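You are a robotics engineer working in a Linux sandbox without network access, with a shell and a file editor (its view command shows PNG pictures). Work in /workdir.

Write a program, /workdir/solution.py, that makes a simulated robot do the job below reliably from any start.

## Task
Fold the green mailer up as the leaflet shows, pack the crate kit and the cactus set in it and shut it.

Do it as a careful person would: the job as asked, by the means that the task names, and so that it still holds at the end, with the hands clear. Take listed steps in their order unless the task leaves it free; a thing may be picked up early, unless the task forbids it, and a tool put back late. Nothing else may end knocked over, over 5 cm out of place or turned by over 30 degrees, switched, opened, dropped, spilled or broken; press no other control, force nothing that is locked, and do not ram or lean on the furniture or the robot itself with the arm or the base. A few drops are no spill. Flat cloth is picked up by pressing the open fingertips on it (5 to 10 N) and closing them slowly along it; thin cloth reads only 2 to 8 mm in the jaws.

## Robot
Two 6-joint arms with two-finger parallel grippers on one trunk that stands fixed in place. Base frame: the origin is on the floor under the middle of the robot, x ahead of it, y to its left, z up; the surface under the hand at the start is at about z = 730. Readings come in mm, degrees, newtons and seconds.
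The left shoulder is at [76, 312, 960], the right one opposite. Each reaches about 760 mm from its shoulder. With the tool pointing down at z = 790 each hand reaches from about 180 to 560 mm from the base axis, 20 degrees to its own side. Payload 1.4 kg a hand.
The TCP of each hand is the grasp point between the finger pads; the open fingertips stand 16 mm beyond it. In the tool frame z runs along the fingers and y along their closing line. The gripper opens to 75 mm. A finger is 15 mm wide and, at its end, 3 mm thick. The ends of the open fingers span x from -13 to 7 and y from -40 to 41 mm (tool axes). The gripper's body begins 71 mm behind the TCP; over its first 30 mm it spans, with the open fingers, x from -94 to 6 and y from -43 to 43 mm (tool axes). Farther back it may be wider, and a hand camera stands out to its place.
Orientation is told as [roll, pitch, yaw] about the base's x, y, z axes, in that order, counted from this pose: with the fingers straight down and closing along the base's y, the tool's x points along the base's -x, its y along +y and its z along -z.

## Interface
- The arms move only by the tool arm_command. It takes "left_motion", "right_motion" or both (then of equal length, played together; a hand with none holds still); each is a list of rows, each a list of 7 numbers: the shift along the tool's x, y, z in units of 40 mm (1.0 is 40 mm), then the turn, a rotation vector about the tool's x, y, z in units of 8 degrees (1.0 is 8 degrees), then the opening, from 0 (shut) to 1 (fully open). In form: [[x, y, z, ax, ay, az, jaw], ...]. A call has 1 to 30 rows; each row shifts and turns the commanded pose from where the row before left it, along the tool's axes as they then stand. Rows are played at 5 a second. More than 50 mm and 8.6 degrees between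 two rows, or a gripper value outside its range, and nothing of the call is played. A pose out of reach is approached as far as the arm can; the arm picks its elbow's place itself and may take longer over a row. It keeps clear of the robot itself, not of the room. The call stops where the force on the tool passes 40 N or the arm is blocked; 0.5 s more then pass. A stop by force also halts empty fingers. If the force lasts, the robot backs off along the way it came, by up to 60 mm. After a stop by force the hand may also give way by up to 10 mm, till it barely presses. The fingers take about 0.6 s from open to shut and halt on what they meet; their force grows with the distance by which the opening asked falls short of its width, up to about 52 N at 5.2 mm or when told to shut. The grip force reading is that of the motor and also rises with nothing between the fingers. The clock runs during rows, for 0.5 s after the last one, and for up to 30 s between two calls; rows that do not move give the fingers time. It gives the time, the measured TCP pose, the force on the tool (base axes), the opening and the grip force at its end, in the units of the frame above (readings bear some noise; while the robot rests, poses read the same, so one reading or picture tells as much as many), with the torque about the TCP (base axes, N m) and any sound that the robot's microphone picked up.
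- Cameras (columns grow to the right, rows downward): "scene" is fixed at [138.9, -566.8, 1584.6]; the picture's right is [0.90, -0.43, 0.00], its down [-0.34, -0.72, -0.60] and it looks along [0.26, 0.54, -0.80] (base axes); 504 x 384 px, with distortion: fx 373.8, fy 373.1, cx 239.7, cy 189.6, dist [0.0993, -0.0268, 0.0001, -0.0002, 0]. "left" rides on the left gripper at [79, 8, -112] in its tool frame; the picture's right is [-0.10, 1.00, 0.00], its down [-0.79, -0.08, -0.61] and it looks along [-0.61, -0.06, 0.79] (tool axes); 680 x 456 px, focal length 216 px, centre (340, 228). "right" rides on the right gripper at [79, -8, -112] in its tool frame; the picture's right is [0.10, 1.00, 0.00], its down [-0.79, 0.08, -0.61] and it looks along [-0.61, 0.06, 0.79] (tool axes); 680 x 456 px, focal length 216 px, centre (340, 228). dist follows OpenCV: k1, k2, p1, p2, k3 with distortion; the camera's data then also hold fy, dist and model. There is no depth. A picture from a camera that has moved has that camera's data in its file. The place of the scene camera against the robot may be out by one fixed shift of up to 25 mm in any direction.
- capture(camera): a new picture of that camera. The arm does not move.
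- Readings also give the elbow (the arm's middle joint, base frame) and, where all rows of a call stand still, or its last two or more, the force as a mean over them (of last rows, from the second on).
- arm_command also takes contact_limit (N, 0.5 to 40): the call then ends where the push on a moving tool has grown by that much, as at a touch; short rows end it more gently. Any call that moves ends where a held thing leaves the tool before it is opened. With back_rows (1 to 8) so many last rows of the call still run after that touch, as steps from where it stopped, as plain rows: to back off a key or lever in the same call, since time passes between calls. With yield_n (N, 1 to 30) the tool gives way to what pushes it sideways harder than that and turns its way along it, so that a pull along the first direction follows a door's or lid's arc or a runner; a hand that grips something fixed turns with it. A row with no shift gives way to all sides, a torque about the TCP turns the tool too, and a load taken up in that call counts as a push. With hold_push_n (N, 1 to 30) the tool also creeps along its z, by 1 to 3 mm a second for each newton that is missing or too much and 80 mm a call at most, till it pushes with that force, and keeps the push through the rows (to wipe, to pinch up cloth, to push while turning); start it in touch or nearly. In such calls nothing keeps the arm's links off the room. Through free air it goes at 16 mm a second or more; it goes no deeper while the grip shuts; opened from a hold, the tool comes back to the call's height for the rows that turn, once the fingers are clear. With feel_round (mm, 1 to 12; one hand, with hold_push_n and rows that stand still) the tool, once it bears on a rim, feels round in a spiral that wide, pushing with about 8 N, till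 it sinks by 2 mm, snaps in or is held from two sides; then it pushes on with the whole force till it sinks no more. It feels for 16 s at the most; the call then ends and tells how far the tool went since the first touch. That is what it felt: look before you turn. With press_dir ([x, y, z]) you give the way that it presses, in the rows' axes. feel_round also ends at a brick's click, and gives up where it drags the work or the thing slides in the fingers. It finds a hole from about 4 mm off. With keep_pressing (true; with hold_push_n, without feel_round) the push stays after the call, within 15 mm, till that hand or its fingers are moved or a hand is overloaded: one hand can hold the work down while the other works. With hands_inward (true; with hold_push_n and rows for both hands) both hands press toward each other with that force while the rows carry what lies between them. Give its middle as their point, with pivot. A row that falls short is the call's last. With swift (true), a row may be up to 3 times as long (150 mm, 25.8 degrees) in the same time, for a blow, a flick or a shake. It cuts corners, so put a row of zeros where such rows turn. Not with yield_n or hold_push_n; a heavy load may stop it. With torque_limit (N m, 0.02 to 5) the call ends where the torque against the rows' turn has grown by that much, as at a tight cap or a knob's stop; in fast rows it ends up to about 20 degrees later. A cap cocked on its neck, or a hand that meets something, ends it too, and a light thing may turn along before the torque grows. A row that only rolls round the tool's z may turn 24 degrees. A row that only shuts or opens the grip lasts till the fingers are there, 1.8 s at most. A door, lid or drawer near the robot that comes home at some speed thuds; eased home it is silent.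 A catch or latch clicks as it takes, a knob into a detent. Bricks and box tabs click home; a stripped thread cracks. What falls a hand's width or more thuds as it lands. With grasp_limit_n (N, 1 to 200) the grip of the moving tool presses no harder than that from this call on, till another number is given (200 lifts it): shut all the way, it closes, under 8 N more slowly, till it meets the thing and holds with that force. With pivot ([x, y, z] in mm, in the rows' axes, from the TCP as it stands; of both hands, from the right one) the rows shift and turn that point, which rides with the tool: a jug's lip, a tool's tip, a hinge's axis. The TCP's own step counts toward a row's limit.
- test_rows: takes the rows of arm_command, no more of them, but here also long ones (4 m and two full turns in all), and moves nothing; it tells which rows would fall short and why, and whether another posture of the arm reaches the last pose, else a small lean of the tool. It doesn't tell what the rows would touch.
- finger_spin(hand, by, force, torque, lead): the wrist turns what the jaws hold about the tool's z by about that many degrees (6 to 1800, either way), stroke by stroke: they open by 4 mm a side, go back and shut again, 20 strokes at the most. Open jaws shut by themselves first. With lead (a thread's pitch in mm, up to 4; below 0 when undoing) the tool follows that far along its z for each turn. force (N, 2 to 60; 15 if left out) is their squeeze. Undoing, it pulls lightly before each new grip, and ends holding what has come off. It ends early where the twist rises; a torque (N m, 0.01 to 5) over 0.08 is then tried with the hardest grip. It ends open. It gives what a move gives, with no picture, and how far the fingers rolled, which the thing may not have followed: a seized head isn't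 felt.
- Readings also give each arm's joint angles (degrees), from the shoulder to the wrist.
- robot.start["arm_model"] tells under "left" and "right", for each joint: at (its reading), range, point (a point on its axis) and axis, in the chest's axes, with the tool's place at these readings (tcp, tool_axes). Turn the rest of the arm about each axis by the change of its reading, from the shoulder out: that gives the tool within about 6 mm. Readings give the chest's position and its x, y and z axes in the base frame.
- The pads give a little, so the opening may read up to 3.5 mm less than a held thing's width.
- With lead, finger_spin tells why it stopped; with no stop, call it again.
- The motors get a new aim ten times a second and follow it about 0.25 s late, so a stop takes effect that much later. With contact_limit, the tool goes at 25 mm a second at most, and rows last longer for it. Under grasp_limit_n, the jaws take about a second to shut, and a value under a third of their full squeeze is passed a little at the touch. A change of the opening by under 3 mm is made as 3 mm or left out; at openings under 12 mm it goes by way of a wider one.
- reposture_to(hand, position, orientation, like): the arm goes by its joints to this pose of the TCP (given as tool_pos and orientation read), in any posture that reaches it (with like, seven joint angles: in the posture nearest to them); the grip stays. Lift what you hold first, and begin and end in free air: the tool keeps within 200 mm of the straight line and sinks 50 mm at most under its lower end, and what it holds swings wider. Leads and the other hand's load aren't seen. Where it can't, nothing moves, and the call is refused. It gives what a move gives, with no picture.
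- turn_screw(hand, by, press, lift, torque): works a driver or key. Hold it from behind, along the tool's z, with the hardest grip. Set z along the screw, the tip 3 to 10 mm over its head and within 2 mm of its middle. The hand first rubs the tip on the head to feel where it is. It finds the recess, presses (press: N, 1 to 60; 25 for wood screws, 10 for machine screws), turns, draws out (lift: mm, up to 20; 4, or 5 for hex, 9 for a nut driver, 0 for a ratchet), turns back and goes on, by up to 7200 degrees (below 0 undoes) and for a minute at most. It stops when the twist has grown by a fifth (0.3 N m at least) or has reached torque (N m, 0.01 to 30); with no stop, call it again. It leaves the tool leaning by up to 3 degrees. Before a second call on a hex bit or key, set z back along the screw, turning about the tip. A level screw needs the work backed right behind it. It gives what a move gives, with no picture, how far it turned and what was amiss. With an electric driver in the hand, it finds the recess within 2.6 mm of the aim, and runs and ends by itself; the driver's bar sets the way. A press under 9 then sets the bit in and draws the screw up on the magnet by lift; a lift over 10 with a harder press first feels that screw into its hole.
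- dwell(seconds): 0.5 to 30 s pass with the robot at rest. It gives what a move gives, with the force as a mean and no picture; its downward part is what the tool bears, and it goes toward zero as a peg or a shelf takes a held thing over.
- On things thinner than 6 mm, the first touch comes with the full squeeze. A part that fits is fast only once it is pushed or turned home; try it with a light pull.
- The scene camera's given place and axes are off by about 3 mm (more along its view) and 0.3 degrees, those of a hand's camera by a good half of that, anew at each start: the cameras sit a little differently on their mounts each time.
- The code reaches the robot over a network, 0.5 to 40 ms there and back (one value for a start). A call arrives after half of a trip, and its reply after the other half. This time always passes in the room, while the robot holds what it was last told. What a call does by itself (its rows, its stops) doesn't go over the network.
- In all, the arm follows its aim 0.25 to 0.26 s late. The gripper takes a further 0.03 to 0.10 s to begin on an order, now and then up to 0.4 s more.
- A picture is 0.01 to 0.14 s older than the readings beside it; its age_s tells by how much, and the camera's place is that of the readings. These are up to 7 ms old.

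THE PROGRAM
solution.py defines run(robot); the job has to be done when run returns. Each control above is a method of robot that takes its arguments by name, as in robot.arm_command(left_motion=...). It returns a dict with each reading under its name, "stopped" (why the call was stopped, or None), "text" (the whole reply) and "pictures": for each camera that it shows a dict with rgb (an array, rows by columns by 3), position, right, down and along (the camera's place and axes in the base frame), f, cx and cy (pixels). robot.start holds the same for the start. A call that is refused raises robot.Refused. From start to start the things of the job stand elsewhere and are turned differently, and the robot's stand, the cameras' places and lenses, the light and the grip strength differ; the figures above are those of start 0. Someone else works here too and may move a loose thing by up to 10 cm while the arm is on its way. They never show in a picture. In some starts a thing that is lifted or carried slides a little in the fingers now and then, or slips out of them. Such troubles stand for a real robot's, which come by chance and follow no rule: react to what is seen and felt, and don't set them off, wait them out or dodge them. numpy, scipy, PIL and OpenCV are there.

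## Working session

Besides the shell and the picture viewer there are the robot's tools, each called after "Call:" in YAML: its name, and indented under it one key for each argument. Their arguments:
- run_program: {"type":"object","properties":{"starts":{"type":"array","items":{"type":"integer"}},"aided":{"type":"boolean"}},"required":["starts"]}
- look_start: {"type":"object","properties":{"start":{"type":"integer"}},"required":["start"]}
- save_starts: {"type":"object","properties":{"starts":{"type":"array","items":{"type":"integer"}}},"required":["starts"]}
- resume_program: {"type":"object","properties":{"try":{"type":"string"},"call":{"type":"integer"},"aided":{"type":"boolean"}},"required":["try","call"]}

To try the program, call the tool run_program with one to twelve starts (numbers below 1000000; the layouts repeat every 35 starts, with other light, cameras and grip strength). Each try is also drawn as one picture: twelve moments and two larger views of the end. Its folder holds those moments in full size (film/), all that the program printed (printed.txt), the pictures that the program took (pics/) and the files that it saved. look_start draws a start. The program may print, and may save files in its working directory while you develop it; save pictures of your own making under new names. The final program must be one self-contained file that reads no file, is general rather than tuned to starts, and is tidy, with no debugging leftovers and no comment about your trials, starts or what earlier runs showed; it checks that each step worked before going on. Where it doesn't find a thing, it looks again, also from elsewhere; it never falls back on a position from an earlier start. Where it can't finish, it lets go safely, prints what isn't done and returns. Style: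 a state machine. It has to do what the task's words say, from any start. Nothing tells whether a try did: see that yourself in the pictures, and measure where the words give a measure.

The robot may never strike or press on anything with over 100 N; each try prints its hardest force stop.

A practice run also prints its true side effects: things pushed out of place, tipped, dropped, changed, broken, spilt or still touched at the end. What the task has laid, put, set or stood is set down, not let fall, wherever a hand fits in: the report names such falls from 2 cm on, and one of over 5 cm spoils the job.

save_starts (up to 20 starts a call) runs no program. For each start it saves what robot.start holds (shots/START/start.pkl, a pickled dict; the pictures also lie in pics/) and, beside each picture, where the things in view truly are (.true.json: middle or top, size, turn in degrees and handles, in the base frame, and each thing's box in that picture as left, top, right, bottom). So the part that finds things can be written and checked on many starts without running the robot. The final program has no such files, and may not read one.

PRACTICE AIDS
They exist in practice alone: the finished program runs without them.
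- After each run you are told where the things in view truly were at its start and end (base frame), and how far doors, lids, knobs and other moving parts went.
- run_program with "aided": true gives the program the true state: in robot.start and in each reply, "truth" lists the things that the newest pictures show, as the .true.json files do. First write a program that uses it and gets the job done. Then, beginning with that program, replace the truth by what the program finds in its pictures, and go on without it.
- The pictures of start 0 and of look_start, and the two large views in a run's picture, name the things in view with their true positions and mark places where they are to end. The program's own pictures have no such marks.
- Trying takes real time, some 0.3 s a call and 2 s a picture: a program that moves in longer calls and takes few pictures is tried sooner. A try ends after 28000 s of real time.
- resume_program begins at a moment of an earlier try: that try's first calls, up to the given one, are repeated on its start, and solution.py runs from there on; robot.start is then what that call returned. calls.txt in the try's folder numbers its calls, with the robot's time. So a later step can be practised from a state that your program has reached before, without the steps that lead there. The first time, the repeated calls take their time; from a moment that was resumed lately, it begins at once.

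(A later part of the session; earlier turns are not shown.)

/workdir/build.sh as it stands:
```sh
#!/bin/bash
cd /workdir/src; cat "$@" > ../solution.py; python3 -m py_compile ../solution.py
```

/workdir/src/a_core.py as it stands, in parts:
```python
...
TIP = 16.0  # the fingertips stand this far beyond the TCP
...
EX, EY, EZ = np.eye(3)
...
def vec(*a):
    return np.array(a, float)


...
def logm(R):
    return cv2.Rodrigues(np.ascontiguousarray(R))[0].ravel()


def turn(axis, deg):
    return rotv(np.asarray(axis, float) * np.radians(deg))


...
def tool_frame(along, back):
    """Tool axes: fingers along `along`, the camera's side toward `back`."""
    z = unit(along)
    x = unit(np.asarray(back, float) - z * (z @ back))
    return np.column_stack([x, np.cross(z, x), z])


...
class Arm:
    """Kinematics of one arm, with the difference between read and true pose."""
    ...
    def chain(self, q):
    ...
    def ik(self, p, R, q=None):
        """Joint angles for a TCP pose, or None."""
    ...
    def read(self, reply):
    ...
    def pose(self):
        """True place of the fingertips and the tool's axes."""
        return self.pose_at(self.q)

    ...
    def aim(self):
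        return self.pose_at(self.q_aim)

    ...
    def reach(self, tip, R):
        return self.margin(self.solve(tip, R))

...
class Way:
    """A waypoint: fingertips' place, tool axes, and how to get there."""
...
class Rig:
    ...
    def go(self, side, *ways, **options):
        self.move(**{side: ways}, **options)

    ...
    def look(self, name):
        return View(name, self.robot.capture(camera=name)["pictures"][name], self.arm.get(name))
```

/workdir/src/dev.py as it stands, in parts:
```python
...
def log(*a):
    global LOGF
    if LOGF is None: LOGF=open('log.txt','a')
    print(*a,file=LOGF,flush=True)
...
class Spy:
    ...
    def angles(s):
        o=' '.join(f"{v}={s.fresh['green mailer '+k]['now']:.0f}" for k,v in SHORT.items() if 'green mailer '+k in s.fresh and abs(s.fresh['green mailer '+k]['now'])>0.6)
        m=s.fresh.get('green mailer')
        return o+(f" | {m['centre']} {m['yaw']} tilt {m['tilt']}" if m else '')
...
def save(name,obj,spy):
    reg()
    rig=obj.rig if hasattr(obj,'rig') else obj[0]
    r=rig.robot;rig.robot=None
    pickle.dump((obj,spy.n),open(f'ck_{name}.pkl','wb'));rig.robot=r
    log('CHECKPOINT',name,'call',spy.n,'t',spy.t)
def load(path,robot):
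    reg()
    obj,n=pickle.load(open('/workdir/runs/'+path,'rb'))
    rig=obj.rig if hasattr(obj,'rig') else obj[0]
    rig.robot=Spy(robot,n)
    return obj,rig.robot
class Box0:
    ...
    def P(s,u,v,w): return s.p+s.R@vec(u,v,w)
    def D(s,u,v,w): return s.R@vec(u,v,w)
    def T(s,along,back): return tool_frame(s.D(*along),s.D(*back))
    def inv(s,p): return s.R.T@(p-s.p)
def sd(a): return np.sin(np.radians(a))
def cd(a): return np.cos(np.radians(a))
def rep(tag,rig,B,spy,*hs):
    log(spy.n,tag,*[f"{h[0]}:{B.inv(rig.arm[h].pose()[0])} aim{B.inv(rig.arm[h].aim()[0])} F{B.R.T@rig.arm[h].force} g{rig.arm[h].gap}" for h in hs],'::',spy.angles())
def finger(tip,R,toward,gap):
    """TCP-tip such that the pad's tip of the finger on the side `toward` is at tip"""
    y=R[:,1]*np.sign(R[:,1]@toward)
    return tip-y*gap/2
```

Call:
resume_program:
  try: "011_start0"
  call: 39
  aided: true

```text
start 0: the program crashed; ended at 67 s after 7 calls; force stops 0; side effects: mailer is still touched; mailer front is still touched; picture: runs/012_start0/film.png
truly, at the start (base frame, mm): green mailer middle [398.0, 28.0, 731.0], turned -102.0 degrees; crate kit middle [585.0, 206.0, 738.0], turned -118.0 degrees; green mailer inside top [402.0, 27.0, 733.0], turned -102.0 degrees; cactus set middle [526.0, -179.0, 738.0], turned -158.0 degrees; stair tread middle [271.0, -570.0, 772.0], turned -180.0 degrees; stair tread middle [368.0, -570.0, 772.0], turned -180.0 degrees; newel post middle [470.0, -542.0, 769.0], turned 180.0 degrees; glazed roof panel middle [118.0, -560.0, 738.0], turned 180.0 degrees; stair tread middle [271.0, -662.0, 772.0], turned -180.0 degrees; stair tread middle [368.0, -662.0, 772.0], turned -180.0 degrees; pole sleeve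 middle [520.0, -542.0, 763.0], turned 180.0 degrees; green mailer left inner wall middle [434.0, 200.0, 731.0], turned to -0.0 degrees (shut 90.0, open 0.0); tiled stair base middle [520.0, -675.0, 839.0], turned 180.0 degrees; green mailer right inner wall middle [363.0, -145.0, 731.0], turned to -0.0 degrees (shut 90.0, open 0.0); green mailer left wall top middle [428.0, 169.0, 731.0], turned to -0.0 degrees (shut 90.0, open 0.0); green mailer right wall top middle [369.0, -114.0, 731.0], turned to -0.0 degrees (shut 90.0, open 0.0)
truly, at the end (base frame, mm): green mailer middle [400.0, 28.0, 731.0], turned -101.0 degrees; crate kit middle [585.0, 206.0, 738.0], turned -118.0 degrees; green mailer inside top [404.0, 27.0, 733.0], turned -101.0 degrees; cactus set middle [526.0, -179.0, 738.0], turned -158.0 degrees; green mailer front wall middle [324.0, 42.0, 732.0], turned to 0.0 degrees (shut 90.0, open 0.0); green mailer right front ear middle [306.0, -57.0, 732.0], turned to 0.1 degrees (shut 90.0, open 0.0); green mailer left outer wall middle [421.0, 138.0, 732.0], turned to 0.1 degrees (shut 90.0, open 0.0); green mailer left front ear middle [344.0, 141.0, 732.0], turned to 0.0 degrees (shut 90.0, open 0.0); green mailer back wall middle [476.0, 13.0, 732.0], turned to 0.0 degrees (shut 90.0, open 0.0); green mailer left back ear middle [494.0, 113.0, 732.0], turned to 0.0 degrees (shut 90.0, open 0.0); green mailer left wall top middle [427.0, 170.0, 732.0], turned to 0.2 degrees (shut 90.0, open 0.0); green mailer right outer wall middle [379.0, -83.0, 732.0], turned to 0.1 degrees (shut 90.0, open 0.0); green mailer left inner wall middle [433.0, 201.0, 732.0], turned to -0.0 degrees (shut 90.0, open 0.0); green mailer right wall top middle [373.0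, -115.0, 732.0], turned to 0.1 degrees (shut 90.0, open 0.0); green mailer right back ear middle [456.0, -86.0, 732.0], turned to 0.0 degrees (shut 90.0, open 0.0); green mailer lid middle [551.0, -1.0, 732.0], turned to -0.0 degrees (shut 90.0, open 0.0)
truly, parts that move: green mailer left inner wall turns from 90 (shut) to 0 (open) degrees: -0 at the start, -0 to -0 on the way, -0 at the end; green mailer right inner wall turns from 90 (shut) to 0 (open) degrees: -0 at the start, -0 to -0 on the way, -0 at the end; green mailer left wall top turns from 90 (shut) to 0 (open) degrees: -0 at the start, -0 to 0.2 on the way, 0.2 at the end; green mailer right wall top turns from 90 (shut) to 0 (open) degrees: -0 at the start, -0 to 0.1 on the way, 0.1 at the end; green mailer left front ear turns from 90 (shut) to 0 (open) degrees: -0 at the start, -0 to -0 on the way, 0 at the end; green mailer left outer wall turns from 90 (shut) to 0 (open) degrees: -0 at the start, -0 to 0.1 on the way, 0.1 at the end; green mailer left back ear turns from 90 (shut) to 0 (open) degrees: 0 at the start, 0 to 0 on the way, 0 at the end; green mailer front wall turns from 90 (shut) to 0 (open) degrees: 0 at the start, 0 to 0 on the way, 0 at the end
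Traceback (most recent call last):
  File "solution.py", line 535, in run
    rig.go('right',Way(push=B.D(0,F,0)),*[Way(B.P(35,-48.6-60*cd(th),1+60*sd(th)),push=B.D(0,F*cd(th),-F*sd(th)*.7)) for th in np.linspace(0,50,7)[1:]]);rep('lift',rig,B,spy,'right')
    ~~~~~~^^^^^^^^^^^^^^^^^^^^^^^^^^^^^^^^^^^^^^^^^^^^^^^^^^^^^^^^^^^^^^^^^^^^^^^^^^^^^^^^^^^^^^^^^^^^^^^^^^^^^^^^^^^^^^^^^^^^^^^^^^^^^^^^^^^^^^^^^^^^^^
  File "solution.py", line 305, in go
    self.move(**{side: ways}, **options)
    ~~~~~~~~~^^^^^^^^^^^^^^^^^^^^^^^^^^^
  File "solution.py", line 299, in move
    self.send(rows, **options)
    ~~~~~~~~~^^^^^^^^^^^^^^^^^
  File "solution.py", line 285, in send
    raise Trouble("a move was cut short: %s" % (reply["stopped"] or short[0]))
sol.Trouble: a move was cut short: right hand out of reach, approached as far as the arm can: row 2 (row 2: the arm would meet the other arm; short by 6.0 mm and 0.0 degrees)
```

```bash
cd /workdir && cat $(ls -d runs/* | tail -1)/log.txt
```

```text
44 down l:[-30.5 -11.5   2.8] aim[-29.7  -9.    3.5] F[ 0.4  0.8 16.7] g0.0 r:[  33.7 -120.1    2.6] aim[  34.2 -120.     0.3] F[-0.5 -0.1  5.6] g0.0 ::  | [398.0, 28.0, 731.0] -102.0 tilt 0
45 edge r:[  34.  -106.4    2.3] aim[  34.7 -110.8    0.7] F[-0.9 -5.1  1.6] g0.0 ::  | [399.0, 28.0, 731.0] -102.0 tilt 0
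   # 46 ['right hand out of reach, approached as far as the arm can: row 2 (row 2: the arm would meet the other arm; short by 6.0 mm and 0.0 degrees)']
```

```bash
cd /workdir && python3 -c "
import cv2
im=cv2.imread('runs/012_start0/film.png');print(im.shape)
import glob
for f in sorted(glob.glob('runs/012_start0/film/*'))[-2:]: print(f,cv2.imread(f).shape)
"; ls runs/012_start0/pics
```

```text
(1000, 1280, 3)
runs/012_start0/film/10_62s.png (400, 640, 3)
runs/012_start0/film/11_67s.png (400, 640, 3)
051_scene.json
051_scene.png
052_left.json
052_left.png
053_right.json
053_right.png
```

View /workdir/runs/012_start0/film.png

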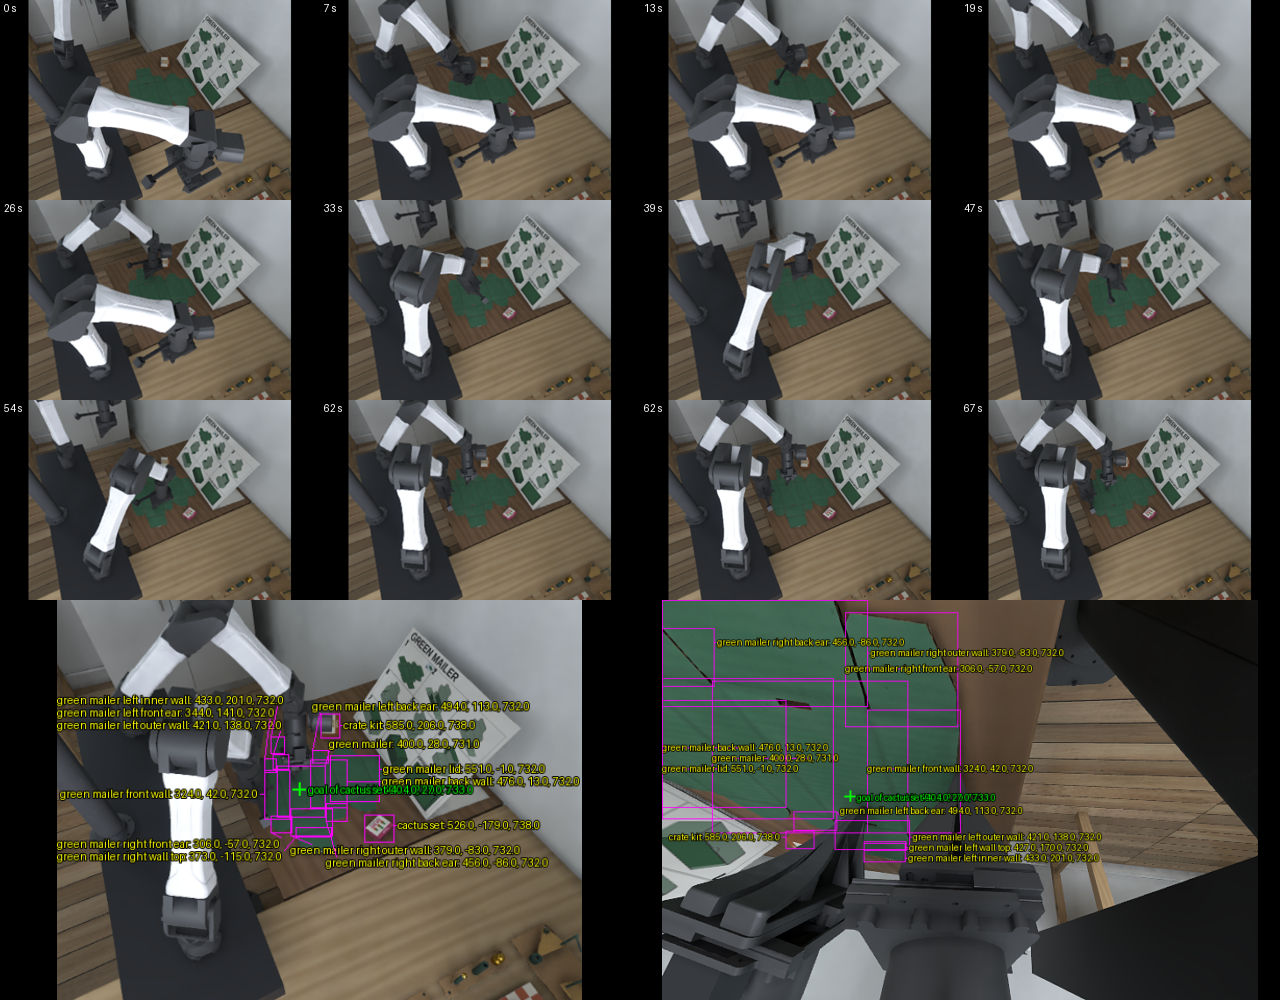

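```bash
cd /workdir
cat >> src/dev.py <<'EOF'
SG={'left':-1,'right':1}
def H(B,side,pitch=25,roll=0,spin=0):
    s=SG[side]
    return B.R@turn(EY,s*roll)@turn(EX,pitch)@turn(EZ,s*spin)@tool_frame(vec(0,0,-1),vec(0,-1,0))
def low(R,gap=0):
    """height of the tip point above the lowest corner"""
    return max(-(R@vec(x,y,0))[2] for x in(-7,6) for y in(-gap/2-3,gap/2+3))
def hold(rig,B,side,u,v,R,gap=0,F=16,up=30):
    a=rig.arm[side];p=B.inv(a.aim()[0]);w=3+low(R,gap)
    far=np.hypot(p[0]-u,p[1]-v)>200
    rig.go(side,Way(push=(0,0,0)),Way(B.P(p[0],p[1],max(p[2],up)),speed=15),Way(B.P(u,v,up),R,jaw=gap/75,joints=far),Way(B.P(u,v,w),speed=8),Way(push=(0,0,-F),rows=3))
EOF
cat > src/e3.py <<'EOF'
def run(robot):
    (rig,place),spy=load('011_start0/ck_cal.pkl',robot);B=Box0(place)
    A=lambda n:spy.fresh['green mailer '+n]['now']
    def see(tag,*hs):
        rig.look('left');rig.look('right');rig.look('scene');rep(tag,rig,B,spy,*hs)
    RR=H(B,'right',25,5);z=low(RR)
    rig.go('right',Way(B.P(140,163,30),RR,joints=True),free=True)
    hold(rig,B,'left',-25,160,H(B,'left',25),60)
    F=7
    rig.go('right',Way(B.P(135,163,z),speed=8),Way(push=(0,0,-2),rows=2),Way(B.P(124,163,z),speed=4),Way(push=B.D(-F,0,-3),rows=3));rep('edge',rig,B,spy,'right','left')
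    rig.go('right',Way(push=B.D(-F,0,0)),*[Way(B.P(75+49*cd(th),163,z+49*sd(th)),push=B.D(-F*cd(th),0,-F*sd(th)*.7)) for th in np.linspace(0,50,7)[1:]]);rep('lift',rig,B,spy,'right')
    rig.go('right',Way(push=(0,0,0)),Way(B.P(140,163,55),speed=15));see('rel')
    if A('right lid wing')<8: return
    hold(rig,B,'left',-30,0,H(B,'left',25),70)
    RR=H(B,'right',15,55);z=low(RR)
    rig.go('right',Way(B.P(140,160,20),RR),Way(B.P(135,160,z),speed=8),Way(B.P(95,160,z+.5),speed=6));rep('under',rig,B,spy,'right')
    arc=lambda t,u,r=112:B.P(u,48.6+r*cd(t)+5*sd(t),1.5+r*sd(t)-5*cd(t))
    rig.go('right',Way(B.P(90,160,z+6),speed=5),Way(arc(15,80),speed=8),Way(arc(25,65),speed=10),*[Way(arc(t,60),speed=15) for t in(35,45,55,65,75)]);see('75','right')
    hold(rig,B,'left',-175,0,H(B,'left',25),50,up=40)
    save('b75',(rig,place),spy)
    rig.go('right',*[Way(arc(t,50),H(B,'right',0,55),speed=15) for t in range(85,166,10)]);see('165','right')
    rig.go('right',Way(arc(175,50),speed=8));see('175','right')
    rig.go('right',*[Way(arc(t,50),speed=25) for t in range(160,59,-20)]);see('rel')
    save('back',(rig,place),spy)
EOF
./build.sh a_core.py b_view.py dev.py e3.py
```

```text
(no output)
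```

Call:
resume_program:
  try: "011_start0"
  call: 39
  aided: true

```text
start 0: the program ran to its end; ended at 74 s after 8 calls; force stops 0; side effects: mailer lid is still touched; picture: runs/013_start0/film.png
truly, at the start (base frame, mm): green mailer middle [398.0, 28.0, 731.0], turned -102.0 degrees; crate kit middle [585.0, 206.0, 738.0], turned -118.0 degrees; green mailer inside top [402.0, 27.0, 733.0], turned -102.0 degrees; cactus set middle [526.0, -179.0, 738.0], turned -158.0 degrees; stair tread middle [271.0, -570.0, 772.0], turned -180.0 degrees; stair tread middle [368.0, -570.0, 772.0], turned -180.0 degrees; newel post middle [470.0, -542.0, 769.0], turned 180.0 degrees; glazed roof panel middle [118.0, -560.0, 738.0], turned 180.0 degrees; stair tread middle [271.0, -662.0, 772.0], turned -180.0 degrees; stair tread middle [368.0, -662.0, 772.0], turned -180.0 degrees; pole sleeve middle [520.0, -542.0, 763.0], turned 180.0 degrees; green mailer left inner wall middle [434.0, 200.0, 731.0], turned to -0.0 degrees (shut 90.0, open 0.0); tiled stair base middle [520.0, -675.0, 839.0], turned 180.0 degrees; green mailer right inner wall middle [363.0, -145.0, 731.0], turned to -0.0 degrees (shut 90.0, open 0.0); green mailer left wall top middle [428.0, 169.0, 731.0], turned to -0.0 degrees (shut 90.0, open 0.0); green mailer right wall top middle [369.0, -114.0, 731.0], turned to -0.0 degrees (shut 90.0, open 0.0)
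truly, at the end (base frame, mm): green mailer middle [398.0, 28.0, 732.0], turned -102.0 degrees; crate kit middle [585.0, 206.0, 738.0], turned -118.0 degrees; cactus set middle [526.0, -179.0, 738.0], turned -158.0 degrees; green mailer lid middle [549.0, -4.0, 731.0], turned to 0.1 degrees (shut 90.0, open 0.0); green mailer left lid wing middle [567.0, 87.0, 731.0], turned to 0.1 degrees (shut 90.0, open 0.0); green mailer back wall middle [474.0, 12.0, 732.0], turned to -0.1 degrees (shut 90.0, open 0.0); green mailer right lid wing middle [530.0, -95.0, 731.0], turned to 0.1 degrees (shut 90.0, open 0.0); green mailer tuck flap middle [619.0, -18.0, 731.0], turned to 0.1 degrees (shut 90.0, open 0.0); green mailer left back ear middle [493.0, 111.0, 732.0], turned to 0.1 degrees (shut 90.0, open 0.0); green mailer right back ear middle [452.0, -87.0, 732.0], turned to 0.1 degrees (shut 90.0, open 0.0); green mailer right wall top middle [369.0, -114.0, 732.0], turned to 0.1 degrees (shut 90.0, open 0.0); green mailer right outer wall middle [375.0, -83.0, 732.0], turned to 0.1 degrees (shut 90.0, open 0.0); green mailer right inner wall middle [363.0, -145.0, 732.0], turned to -0.0 degrees (shut 90.0, open 0.0); green mailer left outer wall middle [421.0, 138.0, 732.0], turned to 0.1 degrees (shut 90.0, open 0.0); mailer leaflet middle [755.0, -1.0, 863.0], turned -93.0 degrees; green mailer front wall middle [323.0, 43.0, 732.0], turned to 0.0 degrees (shut 90.0, open 0.0)
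truly, parts that move: green mailer left inner wall turns from 90 (shut) to 0 (open) degrees: -0 at the start, -0 to -0 on the way, -0 at the end; green mailer right inner wall turns from 90 (shut) to 0 (open) degrees: -0 at the start, -0 to -0 on the way, -0 at the end; green mailer left wall top turns from 90 (shut) to 0 (open) degrees: -0 at the start, -0 to 0.2 on the way, 0.2 at the end; green mailer right wall top turns from 90 (shut) to 0 (open) degrees: -0 at the start, -0 to 0.1 on the way, 0.1 at the end; green mailer left front ear turns from 90 (shut) to 0 (open) degrees: 0 at the start, 0 to 0 on the way, 0 at the end; green mailer left outer wall turns from 90 (shut) to 0 (open) degrees: 0.1 at the start, 0.1 to 0.1 on the way, 0.1 at the end; green mailer right outer wall turns from 90 (shut) to 0 (open) degrees: -0 at the start, -0 to 0.1 on the way, 0.1 at the end; green mailer right front ear turns from 90 (shut) to 0 (open) degrees: 0 at the start, 0 to 0 on the way, 0 at the end
```

```bash
cd /workdir && cat $(ls -d runs/* | tail -1)/log.txt
```

```text
42 edge r:[120.1 158.7   0.1] aim[123.9 163.1   2.8] F[ 7.7 -3.1  0.5] g0.0 l:[-26.5 154.5  -0.8] aim[-26.8 160.7   6.7] F[ 0.4  1.5 16.9] g60.3 ::  | [398.0, 28.0, 732.0] -102.0 tilt 0
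43 lift r:[ 81.6 153.2  34.5] aim[106.4 163.1  40.7] F[ 0.4 -1.1  0.5] g0.0 ::  | [398.0, 28.0, 732.0] -102.0 tilt 0
47 rel ::  | [398.0, 28.0, 732.0] -102.0 tilt 0
```

```bash
cd /workdir && cat > src/e3.py <<'EOF'
def run(robot):
    (rig,place),spy=load('011_start0/ck_cal.pkl',robot);B=Box0(place)
    A=lambda n:spy.fresh['green mailer '+n]['now']
    r=rig.arm['right']
    rig.go('right',Way(B.P(45,-125,30),H(B,'right',5,0,90),joints=True),free=True)
    hold(rig,B,'left',-110,-20,H(B,'left',25,20),0,F=0)
    hold(rig,B,'left',-72,-20,H(B,'left',25,35),0,F=22)
    rig.look('right');rig.look('left')
    for gap,lean,F in((0,5,7),(0,15,7),(0,25,7),(0,15,4),(0,15,10),(60,5,7),(60,15,7),(60,30,7),(60,5,4),(60,5,10),(60,15,10)):
        R=B.R@turn(EX,lean)@turn(EZ,90)@tool_frame(vec(0,0,-1),vec(0,-1,0));z=3*sd(lean)
        f=lambda v,w:finger(B.P(55,v-(3 if gap==0 else 0),w),R,B.D(0,-1,0),gap)
        pos=lambda:B.inv(r.pose()[0]-f(0,0)+B.P(0,0,0))[1:]
        rig.go('right',Way(f(-120,20),R,jaw=gap/75,push=(0,0,0),speed=15),Way(f(-116,z),speed=8),Way(push=(0,0,-3),rows=2))
        p0=pos()
        rig.go('right',Way(f(-106,z),speed=4),Way(push=B.D(0,F,-3),rows=3));p1=pos();F1=B.R.T@r.force
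        rig.go('right',Way(f(-105.5,z+10),push=B.D(0,F,1),speed=40));o=[A('front wall')];p2=pos();F2=B.R.T@r.force
        for t in(.5,.5,1): spy.dwell(seconds=t);o.append(A('front wall'))
        log(gap,lean,F,p0,p1,F1,p2,F2,o,spy.angles())
        rig.go('right',Way(f(-120,20),push=(0,0,0),speed=15))
EOF
./build.sh a_core.py b_view.py dev.py e3.py
```

```text
(no output)
```

Call:
resume_program:
  try: "011_start0"
  call: 39
  aided: true

```text
start 0: the program ran to its end; ended at 167 s after 82 calls; force stops 0; side effects: mailer is still touched; picture: runs/014_start0/film.png
truly, at the start (base frame, mm): green mailer middle [398.0, 28.0, 731.0], turned -102.0 degrees; crate kit middle [585.0, 206.0, 738.0], turned -118.0 degrees; green mailer inside top [402.0, 27.0, 733.0], turned -102.0 degrees; cactus set middle [526.0, -179.0, 738.0], turned -158.0 degrees; stair tread middle [271.0, -570.0, 772.0], turned -180.0 degrees; stair tread middle [368.0, -570.0, 772.0], turned -180.0 degrees; newel post middle [470.0, -542.0, 769.0], turned 180.0 degrees; glazed roof panel middle [118.0, -560.0, 738.0], turned 180.0 degrees; stair tread middle [271.0, -662.0, 772.0], turned -180.0 degrees; stair tread middle [368.0, -662.0, 772.0], turned -180.0 degrees; pole sleeve middle [520.0, -542.0, 763.0], turned 180.0 degrees; green mailer left inner wall middle [434.0, 200.0, 731.0], turned to -0.0 degrees (shut 90.0, open 0.0); tiled stair base middle [520.0, -675.0, 839.0], turned 180.0 degrees; green mailer right inner wall middle [363.0, -145.0, 731.0], turned to -0.0 degrees (shut 90.0, open 0.0); green mailer left wall top middle [428.0, 169.0, 731.0], turned to -0.0 degrees (shut 90.0, open 0.0); green mailer right wall top middle [369.0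, -114.0, 731.0], turned to -0.0 degrees (shut 90.0, open 0.0)
truly, at the end (base frame, mm): green mailer middle [415.0, 33.0, 731.0], turned -91.0 degrees; crate kit middle [585.0, 206.0, 738.0], turned -118.0 degrees; green mailer inside top [419.0, 33.0, 733.0], turned -91.0 degrees; cactus set middle [526.0, -179.0, 738.0], turned -158.0 degrees; green mailer left outer wall middle [416.0, 146.0, 732.0], turned to 0.1 degrees (shut 90.0, open 0.0); green mailer left front ear middle [340.0, 135.0, 732.0], turned to 0.1 degrees (shut 90.0, open 0.0); green mailer front wall middle [337.0, 34.0, 732.0], turned to 1.3 degrees (shut 90.0, open 0.0); green mailer left wall top middle [417.0, 178.0, 732.0], turned to 0.1 degrees (shut 90.0, open 0.0); green mailer right front ear middle [337.0, -67.0, 732.0], turned to 0.2 degrees (shut 90.0, open 0.0); green mailer left inner wall middle [417.0, 210.0, 732.0], turned to -0.0 degrees (shut 90.0, open 0.0); green mailer left back ear middle [492.0, 133.0, 732.0], turned to 0.1 degrees (shut 90.0, open 0.0); green mailer back wall middle [492.0, 32.0, 732.0], turned to -0.0 degrees (shut 90.0, open 0.0); green mailer right outer wall middle [413.0, -79.0, 732.0], turned to 0.1 degrees (shut 90.0, open 0.0); green mailer right wall top middle [413.0, -112.0, 732.0], turned to 0.1 degrees (shut 90.0, open 0.0); green mailer left lid wing middle [569.0, 124.0, 732.0], turned to 0.0 degrees (shut 90.0, open 0.0); green mailer right inner wall middle [412.0, -143.0, 732.0], turned to -0.0 degrees (shut 90.0, open 0.0)
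truly, parts that move: green mailer left inner wall turns from 90 (shut) to 0 (open) degrees: -0 at the start, -0 to -0 on the way, -0 at the end; green mailer right inner wall turns from 90 (shut) to 0 (open) degrees: -0 at the start, -0 to -0 on the way, -0 at the end; green mailer left wall top turns from 90 (shut) to 0 (open) degrees: -0 at the start, -0 to 0.2 on the way, 0.1 at the end; green mailer right wall top turns from 90 (shut) to 0 (open) degrees: -0 at the start, -0 to 0.1 on the way, 0.1 at the end; green mailer left front ear turns from 90 (shut) to 0 (open) degrees: 0 at the start, 0 to 0.1 on the way, 0.1 at the end; green mailer left outer wall turns from 90 (shut) to 0 (open) degrees: 0.1 at the start, 0.1 to 0.2 on the way, 0.1 at the end; green mailer right outer wall turns from 90 (shut) to 0 (open) degrees: -0 at the start, -0 to 0.2 on the way, 0.1 at the end; green mailer right front ear turns from 90 (shut) to 0 (open) degrees: 0 at the start, 0 to 0.2 on the way, 0.2 at the end
```

```bash
cd /workdir && cat $(ls -d runs/* | tail -1)/log.txt
```

```text
0 5 7 [-118.7    0.6] [-94.4   0.5] [-0.1 -3.2  0.2] [-70.4  21.1] [-1.3  0.4 -1.3] [0.5, 0.5, 0.5, 0.5]  | [407.0, 31.0, 731.0] -96.0 tilt 0
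0 15 7 [-119.     0.7] [-75.5   6. ] [ 2.  -0.7  1.4] [-69.6  22.6] [ 0.5 -0.3 -0.8] [0.1, 0.1, 0.1, 0.1]  | [407.0, 31.0, 731.0] -96.0 tilt 0
0 25 7 [-117.6    1.6] [-80.5   7. ] [ 1.7 -0.5  1.6] [-75.2  26.7] [ 0.8 -1.  -0.7] [0.1, 0.1, 0.1, 0.1]  | [407.0, 31.0, 731.0] -96.0 tilt 0
0 15 4 [-118.    1.] [-92.3   0.9] [ 1.5 -2.9  6.6] [-86.1  18.6] [ 1.9 -1.  -0.1] [0.1, 0.1, 0.1, 0.1]  | [407.0, 31.0, 731.0] -96.0 tilt 0
0 15 10 [-118.2    0.9] [-84.5   1.5] [-0.9 -4.7 -0.4] [-58.8  33.2] [ 0.2 -0.4 -1.2] [0.8, 0.8, 0.8, 0.8] F=1 | [412.0, 32.0, 731.0] -93.0 tilt 0
60 5 7 [-119.1    0.2] [-85.4   2.1] [-0.9 -2.4  1.3] [-76.8  19.2] [-0.6 -0.6 -2.1] [0.2, 0.2, 0.2, 0.2]  | [412.0, 32.0, 731.0] -93.0 tilt 0
60 15 7 [-118.3    1.1] [-86.1   2.5] [ 1.5 -3.5  1.2] [-71.1  21.2] [-1.7  0.2 -1.2] [0.9, 0.9, 0.9, 0.9] F=1 | [412.0, 32.0, 731.0] -93.0 tilt 0
60 30 7 [-118.2    1.8] [-87.9   4.1] [ 1.5 -2.   0.8] [-78.6  25.9] [-2.9 -0.1 -0.7] [0.6, 0.6, 0.6, 0.6]  | [412.0, 32.0, 731.0] -93.0 tilt 0
60 5 4 [-118.6   -0.1] [-109.7   -0.8] [ 2.7 -5.3  4.9] [-84.1  15.7] [-1.9 -0.7 -0.7] [0.6, 0.6, 0.6, 0.6]  | [412.0, 32.0, 731.0] -93.0 tilt 0
60 5 10 [-119.8    0.1] [-83.2   2.4] [ 0.5 -5.5  2.5] [-58.8  22.5] [-0.8  0.9 -1.3] [0.6, 0.6, 0.6, 0.6]  | [414.0, 33.0, 731.0] -91.0 tilt 0
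60 15 10 [-119.6    0.9] [-82.6   3.2] [ 1.3 -4.   0.9] [-59.5  32.8] [-0.9 -0.2 -1.2] [1.3, 1.3, 1.3, 1.3] F=1 | [415.0, 33.0, 731.0] -91.0 tilt 0
```

```bash
cd /workdir
python3 - <<'EOF'
s=open('/workdir/src/e3.py').read()
s=s.replace("""    hold(rig,B,'left',-110,-20,H(B,'left',25,20),0,F=0)
    hold(rig,B,'left',-72,-20,H(B,'left',25,35),0,F=22)
""","""    hold(rig,B,'left',25,22,H(B,'left',0,15,90),44,F=25)
""").replace("B.P(55,v-","B.P(28,v-")
s=s.replace("((0,5,7),(0,15,7),(0,25,7),(0,15,4),(0,15,10),(60,5,7),(60,15,7),(60,30,7),(60,5,4),(60,5,10),(60,15,10))","((0,0,7),(0,8,7),(0,8,4),(0,8,10),(36,9,7),(36,15,7),(36,30,7),(36,9,4),(36,9,10),(36,15,10))")
open('/workdir/src/e3.py','w').write(s)
EOF
./build.sh a_core.py b_view.py dev.py e3.py
```

```text
(no output)
```

Call:
resume_program:
  try: "011_start0"
  call: 39
  aided: true

```text
start 0: the program crashed; ended at 68 s after 2 calls; force stops 0; side effects: mailer is still touched; picture: runs/015_start0/film.png
truly, at the start (base frame, mm): green mailer middle [398.0, 28.0, 731.0], turned -102.0 degrees; crate kit middle [585.0, 206.0, 738.0], turned -118.0 degrees; green mailer inside top [402.0, 27.0, 733.0], turned -102.0 degrees; cactus set middle [526.0, -179.0, 738.0], turned -158.0 degrees; stair tread middle [271.0, -570.0, 772.0], turned -180.0 degrees; stair tread middle [368.0, -570.0, 772.0], turned -180.0 degrees; newel post middle [470.0, -542.0, 769.0], turned 180.0 degrees; glazed roof panel middle [118.0, -560.0, 738.0], turned 180.0 degrees; stair tread middle [271.0, -662.0, 772.0], turned -180.0 degrees; stair tread middle [368.0, -662.0, 772.0], turned -180.0 degrees; pole sleeve middle [520.0, -542.0, 763.0], turned 180.0 degrees; green mailer left inner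 wall middle [434.0, 200.0, 731.0], turned to -0.0 degrees (shut 90.0, open 0.0); tiled stair base middle [520.0, -675.0, 839.0], turned 180.0 degrees; green mailer right inner wall middle [363.0, -145.0, 731.0], turned to -0.0 degrees (shut 90.0, open 0.0); green mailer left wall top middle [428.0, 169.0, 731.0], turned to -0.0 degrees (shut 90.0, open 0.0); green mailer right wall top middle [369.0, -114.0, 731.0], turned to -0.0 degrees (shut 90.0, open 0.0)
truly, at the end (base frame, mm): green mailer middle [398.0, 28.0, 731.0], turned -102.0 degrees; crate kit middle [585.0, 206.0, 738.0], turned -118.0 degrees; green mailer inside top [402.0, 27.0, 733.0], turned -102.0 degrees; cactus set middle [526.0, -179.0, 738.0], turned -158.0 degrees; green mailer back wall middle [474.0, 12.0, 732.0], turned to 0.0 degrees (shut 90.0, open 0.0); green mailer front wall middle [323.0, 43.0, 732.0], turned to 0.0 degrees (shut 90.0, open 0.0); green mailer right front ear middle [303.0, -56.0, 732.0], turned to 0.0 degrees (shut 90.0, open 0.0); green mailer right outer wall middle [376.0, -83.0, 732.0], turned to 0.3 degrees (shut 90.0, open 0.0); green mailer right back ear middle [452.0, -87.0, 732.0], turned to 0.0 degrees (shut 90.0, open 0.0); green mailer right wall top middle [369.0, -114.0, 732.0], turned to 0.1 degrees (shut 90.0, open 0.0); green mailer left back ear middle [493.0, 111.0, 732.0], turned to 0.0 degrees (shut 90.0, open 0.0); green mailer left outer wall middle [421.0, 138.0, 732.0], turned to 0.1 degrees (shut 90.0, open 0.0); green mailer lid middle [549.0, -4.0, 732.0], turned to 0.0 degrees (shut 90.0, open 0.0); green mailer right lid wing middle [530.0, -95.0, 732.0], turned to 0.0 degrees (shut 90.0, open 0.0); green mailer left front ear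 middle [345.0, 142.0, 732.0], turned to 0.0 degrees (shut 90.0, open 0.0); green mailer right inner wall middle [363.0, -145.0, 732.0], turned to -0.0 degrees (shut 90.0, open 0.0)
truly, parts that move: green mailer left inner wall turns from 90 (shut) to 0 (open) degrees: -0 at the start, -0 to -0 on the way, -0 at the end; green mailer right inner wall turns from 90 (shut) to 0 (open) degrees: -0 at the start, -0 to -0 on the way, -0 at the end; green mailer left wall top turns from 90 (shut) to 0 (open) degrees: -0 at the start, -0 to 0.2 on the way, 0.2 at the end; green mailer right wall top turns from 90 (shut) to 0 (open) degrees: -0 at the start, -0 to 0.1 on the way, 0.1 at the end; green mailer left front ear turns from 90 (shut) to 0 (open) degrees: 0 at the start, 0 to 0 on the way, 0 at the end; green mailer left outer wall turns from 90 (shut) to 0 (open) degrees: 0.1 at the start, 0.1 to 0.1 on the way, 0.1 at the end; green mailer right outer wall turns from 90 (shut) to 0 (open) degrees: -0 at the start, -0 to 0.3 on the way, 0.3 at the end; green mailer right front ear turns from 90 (shut) to 0 (open) degrees: 0 at the start, 0 to 0 on the way, 0 at the end
Traceback (most recent call last):
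  File "solution.py", line 540, in run
    hold(rig,B,'left',25,22,H(B,'left',0,15,90),44,F=25)
    ~~~~^^^^^^^^^^^^^^^^^^^^^^^^^^^^^^^^^^^^^^^^^^^^^^^^
  File "solution.py", line 534, in hold
    rig.go(side,Way(push=(0,0,0)),Way(B.P(p[0],p[1],max(p[2],up)),speed=15),Way(B.P(u,v,up),R,jaw=gap/75,joints=far),Way(B.P(u,v,w),speed=8),Way(push=(0,0,-F),rows=3))
    ~~~~~~^^^^^^^^^^^^^^^^^^^^^^^^^^^^^^^^^^^^^^^^^^^^^^^^^^^^^^^^^^^^^^^^^^^^^^^^^^^^^^^^^^^^^^^^^^^^^^^^^^^^^^^^^^^^^^^^^^^^^^^^^^^^^^^^^^^^^^^^^^^^^^^^^^^^^^^^^^^^^
  File "solution.py", line 305, in go
    self.move(**{side: ways}, **options)
    ~~~~~~~~~^^^^^^^^^^^^^^^^^^^^^^^^^^^
  File "solution.py", line 299, in move
    self.send(rows, **options)
    ~~~~~~~~~^^^^^^^^^^^^^^^^^
  File "solution.py", line 285, in send
    raise Trouble("a move was cut short: %s" % (reply["stopped"] or short[0]))
sol.Trouble: a move was cut short: left hand out of reach, approached as far as the arm can: row 26 (row 26: the arm would meet the other arm; short by 18.0 mm and 3.0 degrees)
```

```bash
cd /workdir && cat $(ls -d runs/* | tail -1)/log.txt
```

```text
   # 41 ['left hand out of reach, approached as far as the arm can: row 26 (row 26: the arm would meet the other arm; short by 18.0 mm and 3.0 degrees)']
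```

```bash
cd /workdir && cat > src/e4.py <<'EOF'
def run(robot):
    import re
    (rig,place),spy=load('011_start0/ck_cal.pkl',robot)
    L,r=rig.arm['left'],rig.arm['right'];rng=np.random.default_rng(0);out=[]
    B=Box0(vec(400,0,-90))
    for k in range(8):
        RL=H(B,'left',rng.uniform(0,35),rng.uniform(0,40),rng.choice([0,0,90,45]))
        rig.go('left',Way(vec(400,20,800),RL,jaw=rng.choice([0,.8]),joints=True))
        for j in range(25):
            R=H(B,'right',rng.uniform(0,35),rng.uniform(0,50),rng.choice([0,0,90,45]))
            goal=vec(400,30,800)+rng.uniform(-1,1,3)*(110,10,40)
            st=goal+vec(0,-260,0)
            if r.reach(st,R)<5 or r.reach(goal,R)<5: continue
            p0,R0=r.cmd;ps=st-TIP*R[:,2]
            rows=[[*(R0.T@(ps-p0)/40),*(np.degrees(logm(R0.T@R))/8),0]]+[[*(R.T@vec(0,10,0)/40),0,0,0,0]]*26
            t=spy.test_rows(right_motion=[[float(x) for x in w] for w in rows])
            if k==0 and j<2: log(t['text'][:700])
            out.append(dict(L=L.read_pose,gl=L.gap,ql=L.q.copy(),ps=ps,R=R,text=t['text']))
    pickle.dump(out,open('probe.pkl','wb'));log(len(out))
EOF
./build.sh a_core.py b_view.py dev.py e4.py
```

```text
(no output)
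```

Call:
resume_program:
  try: "011_start0"
  call: 39

```text
start 0: the program ran to its end; ended at 84 s after 204 calls; force stops 0; side effects: none; picture: runs/016_start0/film.png
truly, at the start (base frame, mm): green mailer middle [398.0, 28.0, 731.0], turned -102.0 degrees; crate kit middle [585.0, 206.0, 738.0], turned -118.0 degrees; green mailer inside top [402.0, 27.0, 733.0], turned -102.0 degrees; cactus set middle [526.0, -179.0, 738.0], turned -158.0 degrees; stair tread middle [271.0, -570.0, 772.0], turned -180.0 degrees; stair tread middle [368.0, -570.0, 772.0], turned -180.0 degrees; newel post middle [470.0, -542.0, 769.0], turned 180.0 degrees; glazed roof panel middle [118.0, -560.0, 738.0], turned 180.0 degrees; stair tread middle [271.0, -662.0, 772.0], turned -180.0 degrees; stair tread middle [368.0, -662.0, 772.0], turned -180.0 degrees; pole sleeve middle [520.0, -542.0, 763.0], turned 180.0 degrees; green mailer left inner wall middle [434.0, 200.0, 731.0], turned to -0.0 degrees (shut 90.0, open 0.0); tiled stair base middle [520.0, -675.0, 839.0], turned 180.0 degrees; green mailer right inner wall middle [363.0, -145.0, 731.0], turned to -0.0 degrees (shut 90.0, open 0.0); green mailer left wall top middle [428.0, 169.0, 731.0], turned to -0.0 degrees (shut 90.0, open 0.0); green mailer right wall top middle [369.0, -114.0, 731.0], turned to -0.0 degrees (shut 90.0, open 0.0)
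truly, at the end (base frame, mm): green mailer middle [398.0, 28.0, 732.0], turned -102.0 degrees; crate kit middle [585.0, 206.0, 738.0], turned -118.0 degrees; green mailer inside top [402.0, 27.0, 733.0], turned -102.0 degrees; cactus set middle [526.0, -179.0, 738.0], turned -158.0 degrees; green mailer front wall middle [323.0, 43.0, 732.0], turned to 0.0 degrees (shut 90.0, open 0.0); green mailer back wall middle [474.0, 12.0, 732.0], turned to 0.0 degrees (shut 90.0, open 0.0); green mailer right outer wall middle [376.0, -83.0, 731.0], turned to -0.0 degrees (shut 90.0, open 0.0); green mailer right front ear middle [303.0, -56.0, 732.0], turned to 0.0 degrees (shut 90.0, open 0.0); green mailer right back ear middle [452.0, -87.0, 732.0], turned to 0.0 degrees (shut 90.0, open 0.0); green mailer left outer wall middle [421.0, 138.0, 732.0], turned to 0.1 degrees (shut 90.0, open 0.0); green mailer right wall top middle [369.0, -114.0, 732.0], turned to 0.1 degrees (shut 90.0, open 0.0); green mailer left front ear middle [345.0, 142.0, 732.0], turned to 0.0 degrees (shut 90.0, open 0.0); green mailer left back ear middle [493.0, 111.0, 732.0], turned to 0.0 degrees (shut 90.0, open 0.0); green mailer lid middle [549.0, -4.0, 732.0], turned to -0.0 degrees (shut 90.0, open 0.0); green mailer left wall top middle [428.0, 169.0, 732.0], turned to 0.2 degrees (shut 90.0, open 0.0); green mailer right inner wall middle [363.0, -145.0, 732.0], turned to -0.0 degrees (shut 90.0, open 0.0)
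truly, parts that move: green mailer left inner wall turns from 90 (shut) to 0 (open) degrees: -0 at the start, -0 to -0 on the way, -0 at the end; green mailer right inner wall turns from 90 (shut) to 0 (open) degrees: -0 at the start, -0 to -0 on the way, -0 at the end; green mailer left wall top turns from 90 (shut) to 0 (open) degrees: -0 at the start, -0 to 0.2 on the way, 0.2 at the end; green mailer right wall top turns from 90 (shut) to 0 (open) degrees: -0 at the start, -0 to 0.1 on the way, 0.1 at the end; green mailer left front ear turns from 90 (shut) to 0 (open) degrees: 0 at the start, 0 to 0 on the way, 0 at the end; green mailer left outer wall turns from 90 (shut) to 0 (open) degrees: 0.1 at the start, 0.1 to 0.1 on the way, 0.1 at the end; green mailer right outer wall turns from 90 (shut) to 0 (open) degrees: -0 at the start, -0 to -0 on the way, -0 at the end; green mailer right front ear turns from 90 (shut) to 0 (open) degrees: 0 at the start, 0 to 0 on the way, 0 at the end
```

```bash
cd /workdir && cat $(ls -d runs/* | tail -1)/log.txt
```

```text
right hand would fall short: row 25, 26, 27 (row 25: the arm would meet the other arm; short by 5.0 mm and 0.0 degrees; no clear posture reaches the last pose from here; it does with the tool turned by [11.0, 8.0, 7.0] degrees about the base axes)
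196
```

```bash
cd /workdir && cat > tmp/hh.py <<'EOF'
import pickle,re,numpy as np
from scipy.optimize import least_squares
np.set_printoptions(precision=1,suppress=True,linewidth=200)
D=pickle.load(open('runs/016_start0/probe.pkl','rb'))
S=[];N=[]
for d in D:
    m=re.search(r'row (\d+): the arm would meet the other arm; short by ([\d.]+) mm',d['text'])
    if m and int(m[1])>1: S.append((d['L'],d['gl'],(d['ps']+np.array([0,10*(int(m[1])-1)-float(m[2]),0]),d['R'])))
    elif not m and 'short' not in d['text']: N.append((d['L'],d['gl'],(d['ps']+np.array([0,260,0]),d['R'])))
print(len(S),len(N))
def spheres(x,gap,sg):
    o=[]
    for t in np.linspace(0,1,6):
        for s in(-1,1):
            for k in(0,.5,1): o.append([x[0]*t*k,s*(gap/2*(1-t)+x[1]*t),12-(12+x[2])*t,x[3]+x[4]*t])
    for a in np.linspace(x[5],x[6],5):
        for b in np.linspace(-x[7],x[7],5): o.append([a,b,x[8],x[9]])
    for z in np.linspace(x[10],x[11],6): o.append([-44,0,z,x[12]])
    for t in np.linspace(0,1,8): o.append([x[13]*t+-44*(1-t),8*sg*t,x[14]*t+x[15]*(1-t),x[16] if t<1 else x[17]])
    return np.array(o)
def dist(x,s):
    (p,R),g,(q,Q)=s;a=spheres(x,g,1);b=spheres(x,0,-1)
    A=a[:,:3]@R.T+p;B=b[:,:3]@Q.T+q
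    d=np.linalg.norm(A[:,None]-B[None],axis=2)-a[:,3:]-b[:,3]
    return d.min(),np.unravel_index(d.argmin(),d.shape)
x0=np.array([-50,20,60,8,10, -80,-8,30,-86,20, -110,-190,35, 85,-118,-125,12,20.])
f=lambda x:np.r_[[dist(x,s)[0] for s in S],[min(0,dist(x,s)[0]) for s in N],(x-x0)*.1]
r=least_squares(f,x0,loss='soft_l1',f_scale=2,diff_step=1e-2)
e=r.fun[:len(S)];print(r.x,np.percentile(e,[0,5,25,50,75,95,100]),r.fun[len(S):-18].min())
import collections
nm=lambda i:'fing' if i<36 else 'plate' if i<61 else 'motor' if i<67 else 'cam'
print(collections.Counter(tuple(sorted(map(nm,dist(r.x,s)[1]))) for s in S))
EOF
python3 tmp/hh.py
```

```text
125 65
[ -88.3   18.9   54.7  -34.9   -9.9 -295.6   74.2  134.9 -168.4  -45.6 -160.7 -227.9   63.8   50.9 -120.1 -124.9    2.1   -0.8] [-11.7  -8.6  -2.7  -0.4   7.   13.5  39.5] -11.313540265023846
Counter({('motor', 'plate'): 65, ('motor', 'motor'): 59, ('cam', 'motor'): 1})
```

```bash
cd /workdir && cat >> tmp/hh.py <<'EOF'
EOF
sed -i 's/^f=lambda.*/e=np.array([dist(x0,s)[0] for s in S]);print(np.percentile(e,[0,5,25,50,75,95,100]))\nimport collections\nnm=lambda i:"fing" if i<36 else "plate" if i<61 else "motor" if i<67 else "cam"\nG=collections.defaultdict(list)\nfor s in S:\n    d,ij=dist(x0,s);G[tuple(sorted(map(nm,ij)))].append(d)\nfor k,v in G.items(): print(k,len(v),np.percentile(v,[0,25,50,75,100]))\nprint("free",np.sort([dist(x0,s)[0] for s in N])[:12]);raise SystemExit/' tmp/hh.py && python3 tmp/hh.py
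```

```text
125 65
[-36.9 -32.5 -24.8 -15.1  -0.9  18.5  29.8]
('plate', 'plate') 76 [-36.9 -24.9 -13.3   1.3  29.8]
('fing', 'plate') 29 [-32.3 -21.7 -16.1  -5.9  17.5]
('fing', 'fing') 6 [-31.7 -28.1 -25.  -21.6 -16.8]
('motor', 'plate') 4 [ 6.5 10.9 12.7 14.5 18.7]
('cam', 'fing') 2 [-24.1 -23.4 -22.7 -22.  -21.3]
('cam', 'plate') 7 [-31.5 -26.8 -24.7 -11.2   8.2]
('cam', 'motor') 1 [-14.6 -14.6 -14.6 -14.6 -14.6]
free [-33.8 -33.3 -33.1 -32.6 -31.3 -30.7 -29.1 -28.9 -28.8 -28.5 -27.4 -26.4]
```

```bash
cd /workdir && python3 - <<'EOF'
src=open('tmp/hh.py').read().split('def spheres')[0]
exec(src)
t=np.linspace(0,1,12)[:,None]
def sp(x): return np.vstack([np.c_[np.array([x[k],0,x[k+1]])*(1-t)+np.array([x[k+2],0,x[k+3]])*t,np.full(12,x[k+4])] for k in range(0,len(x),5)])
def dist(a,s):
    (p,R),g,(q,Q)=s;A=a[:,:3]@R.T+p;B=a[:,:3]@Q.T+q
    return (np.linalg.norm(A[:,None]-B[None],axis=2)-a[:,3:]-a[:,3]).min()
for x0 in([-44,-80,-44,-190,50],[-44,-80,-44,-190,50,0,0,-30,-70,15],[-44,-100,-44,-190,40,-80,-85,0,-85,30,0,0,-30,-70,15],[-44,-100,-44,-190,40,-80,-85,0,-85,30,0,-110,80,-112,10]):
    x0=np.array(x0,float)
    def f(x):
        a=sp(x);return np.r_[[dist(a,s) for s in S],[min(0,dist(a,s)) for s in N],(x-x0)*.03]
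    r=least_squares(f,x0,loss='soft_l1',f_scale=2);e=r.fun[:len(S)]
    print(r.x,np.percentile(e,[0,5,25,50,75,95,100]),r.fun[len(S):-len(x0)].min())
EOF
```

```text
125 65
[ -43.6 -157.3  -58.6 -204.    65.3] [-16.  -11.8  -5.7   0.5   7.7  22.2  42. ] -16.337711673214372
[ -44.4 -159.9  -58.1 -202.9   65.6   21.8   32.9  -40.4  -71.9    3.1] [-15.8 -11.   -5.    0.4   7.2  20.5  42.9] -15.35866854224966
[ -45.  -175.5  -47.7 -184.    69.3  -58.5 -130.5  -22.  -132.5   44.7    8.3   17.3  -39.1  -65.6    3.5] [-19.7  -9.9  -4.5  -0.1   7.7  18.1  34.5] -13.597268286900459
[ -45.2 -158.2  -59.1 -201.6   64.8  -75.5 -124.6   -2.1 -106.3   19.8    0.2 -113.    53.5 -176.    12.8] [-16.2 -11.2  -5.4   0.2   7.1  23.1  43.6] -14.579552344228816
```

```bash
cd /workdir && python3 - <<'EOF'
exec(open('src/a_core.py').read())
exec(open('tmp/hh.py').read().split('def spheres')[0])
st=pickle.load(open('shots/0/start.pkl','rb'));aL,aR=Arm(st,'left'),Arm(st,'right')
print(aL.points,aL.tcp0,aL.axes)
rows=[]
for lab,X in(('S',S),('N',N)):
  for (p,R),g,(q,Q) in X:
    cl=aL.chain(aL.ik(p,R));cr=aR.chain(aR.ik(q,Q))
    rows.append((lab,cl,cr,g))
def seg(a,b,c,d):
    t=np.linspace(0,1,25)[:,None];return np.linalg.norm((a+(b-a)*t)[:,None]-(c+(d-c)*t)[None],axis=2).min()
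def segs(c):
    p,R,P,_=c
    return {'fore':(P[2],P[3]),'w1':(P[3],P[4]),'w2':(P[4],P[5]),'hand':(P[5],p),'axis':(P[5],p+R@vec(-44,0,0)),'ax2':(P[5],p+R@vec(-44,0,-71))}
for a in segs(rows[0][1]):
  for b in segs(rows[0][1]):
    if a>b: continue
    v={l:np.array([min(seg(*segs(cl)[a],*segs(cr)[b]),seg(*segs(cl)[b],*segs(cr)[a])) for k,cl,cr,g in rows if k==l]) for l in'SN'}
    print(a,b,np.percentile(v['S'],[0,10,25,50,75]),v['N'].min().round())
EOF
```

```text
125 65
[[  60.2  300.   919. ]
 [  76.   312.3  959.9]
 [ 166.6  383.1 1197.5]
 [ 364.8  538.  1178.1]
 [ 395.8  562.2 1104.1]
 [ 364.4  538.1 1068.8]] [319.6 538.8 938.1] [[ 0.   0.  -1. ]
 [-0.6  0.8  0. ]
 [-0.6  0.8  0. ]
 [-0.6  0.8  0. ]
 [ 0.8  0.6 -0. ]
 [ 0.  -0.   1. ]]
fore fore [143.6 153.8 159.7 168.3 178. ] 108.0
fore w1 [105.6 109.7 113.8 123.2 144.9] 99.0
fore w2 [105.6 109.7 113.8 123.2 145.1] 103.0
fore hand [133.3 146.2 152.2 161.7 169. ] 138.0
w1 w1 [ 86.7  91.1  94.3 101.6 107.9] 86.0
w1 w2 [ 82.1  89.5  92.7  98.7 105.7] 83.0
w2 w2 [ 82.1  89.5  93.   99.1 107.9] 83.0
hand w1 [ 83.4  92.6 101.9 108.8 118.3] 84.0
hand w2 [ 81.   89.7  94.6 104.4 114.6] 77.0
hand hand [  4.5  34.4  59.9  80.3 105.6] 5.0
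axis fore [130.3 146.2 152.  161.7 168.6] 138.0
axis w1 [ 83.3  92.6  99.8 107.1 115.8] 83.0
axis w2 [ 66.8  82.4  91.6 100.5 108.9] 61.0
axis hand [12.6 23.1 38.  52.4 76.7] 2.0
axis axis [ 2.9 23.7 45.5 67.9 92.4] 5.0
ax2 fore [130.3 146.2 152.  161.7 168.6] 138.0
ax2 w1 [ 83.3  92.6  99.8 107.1 115.9] 83.0
ax2 w2 [ 74.4  83.3  92.  101.1 109.4] 72.0
ax2 hand [ 36.5  58.5  70.3  82.2 101.1] 34.0
ax2 axis [29.2 46.5 58.6 80.4 97.3] 19.0
ax2 ax2 [ 37.6  62.9  75.1  88.6 106. ] 38.0
```

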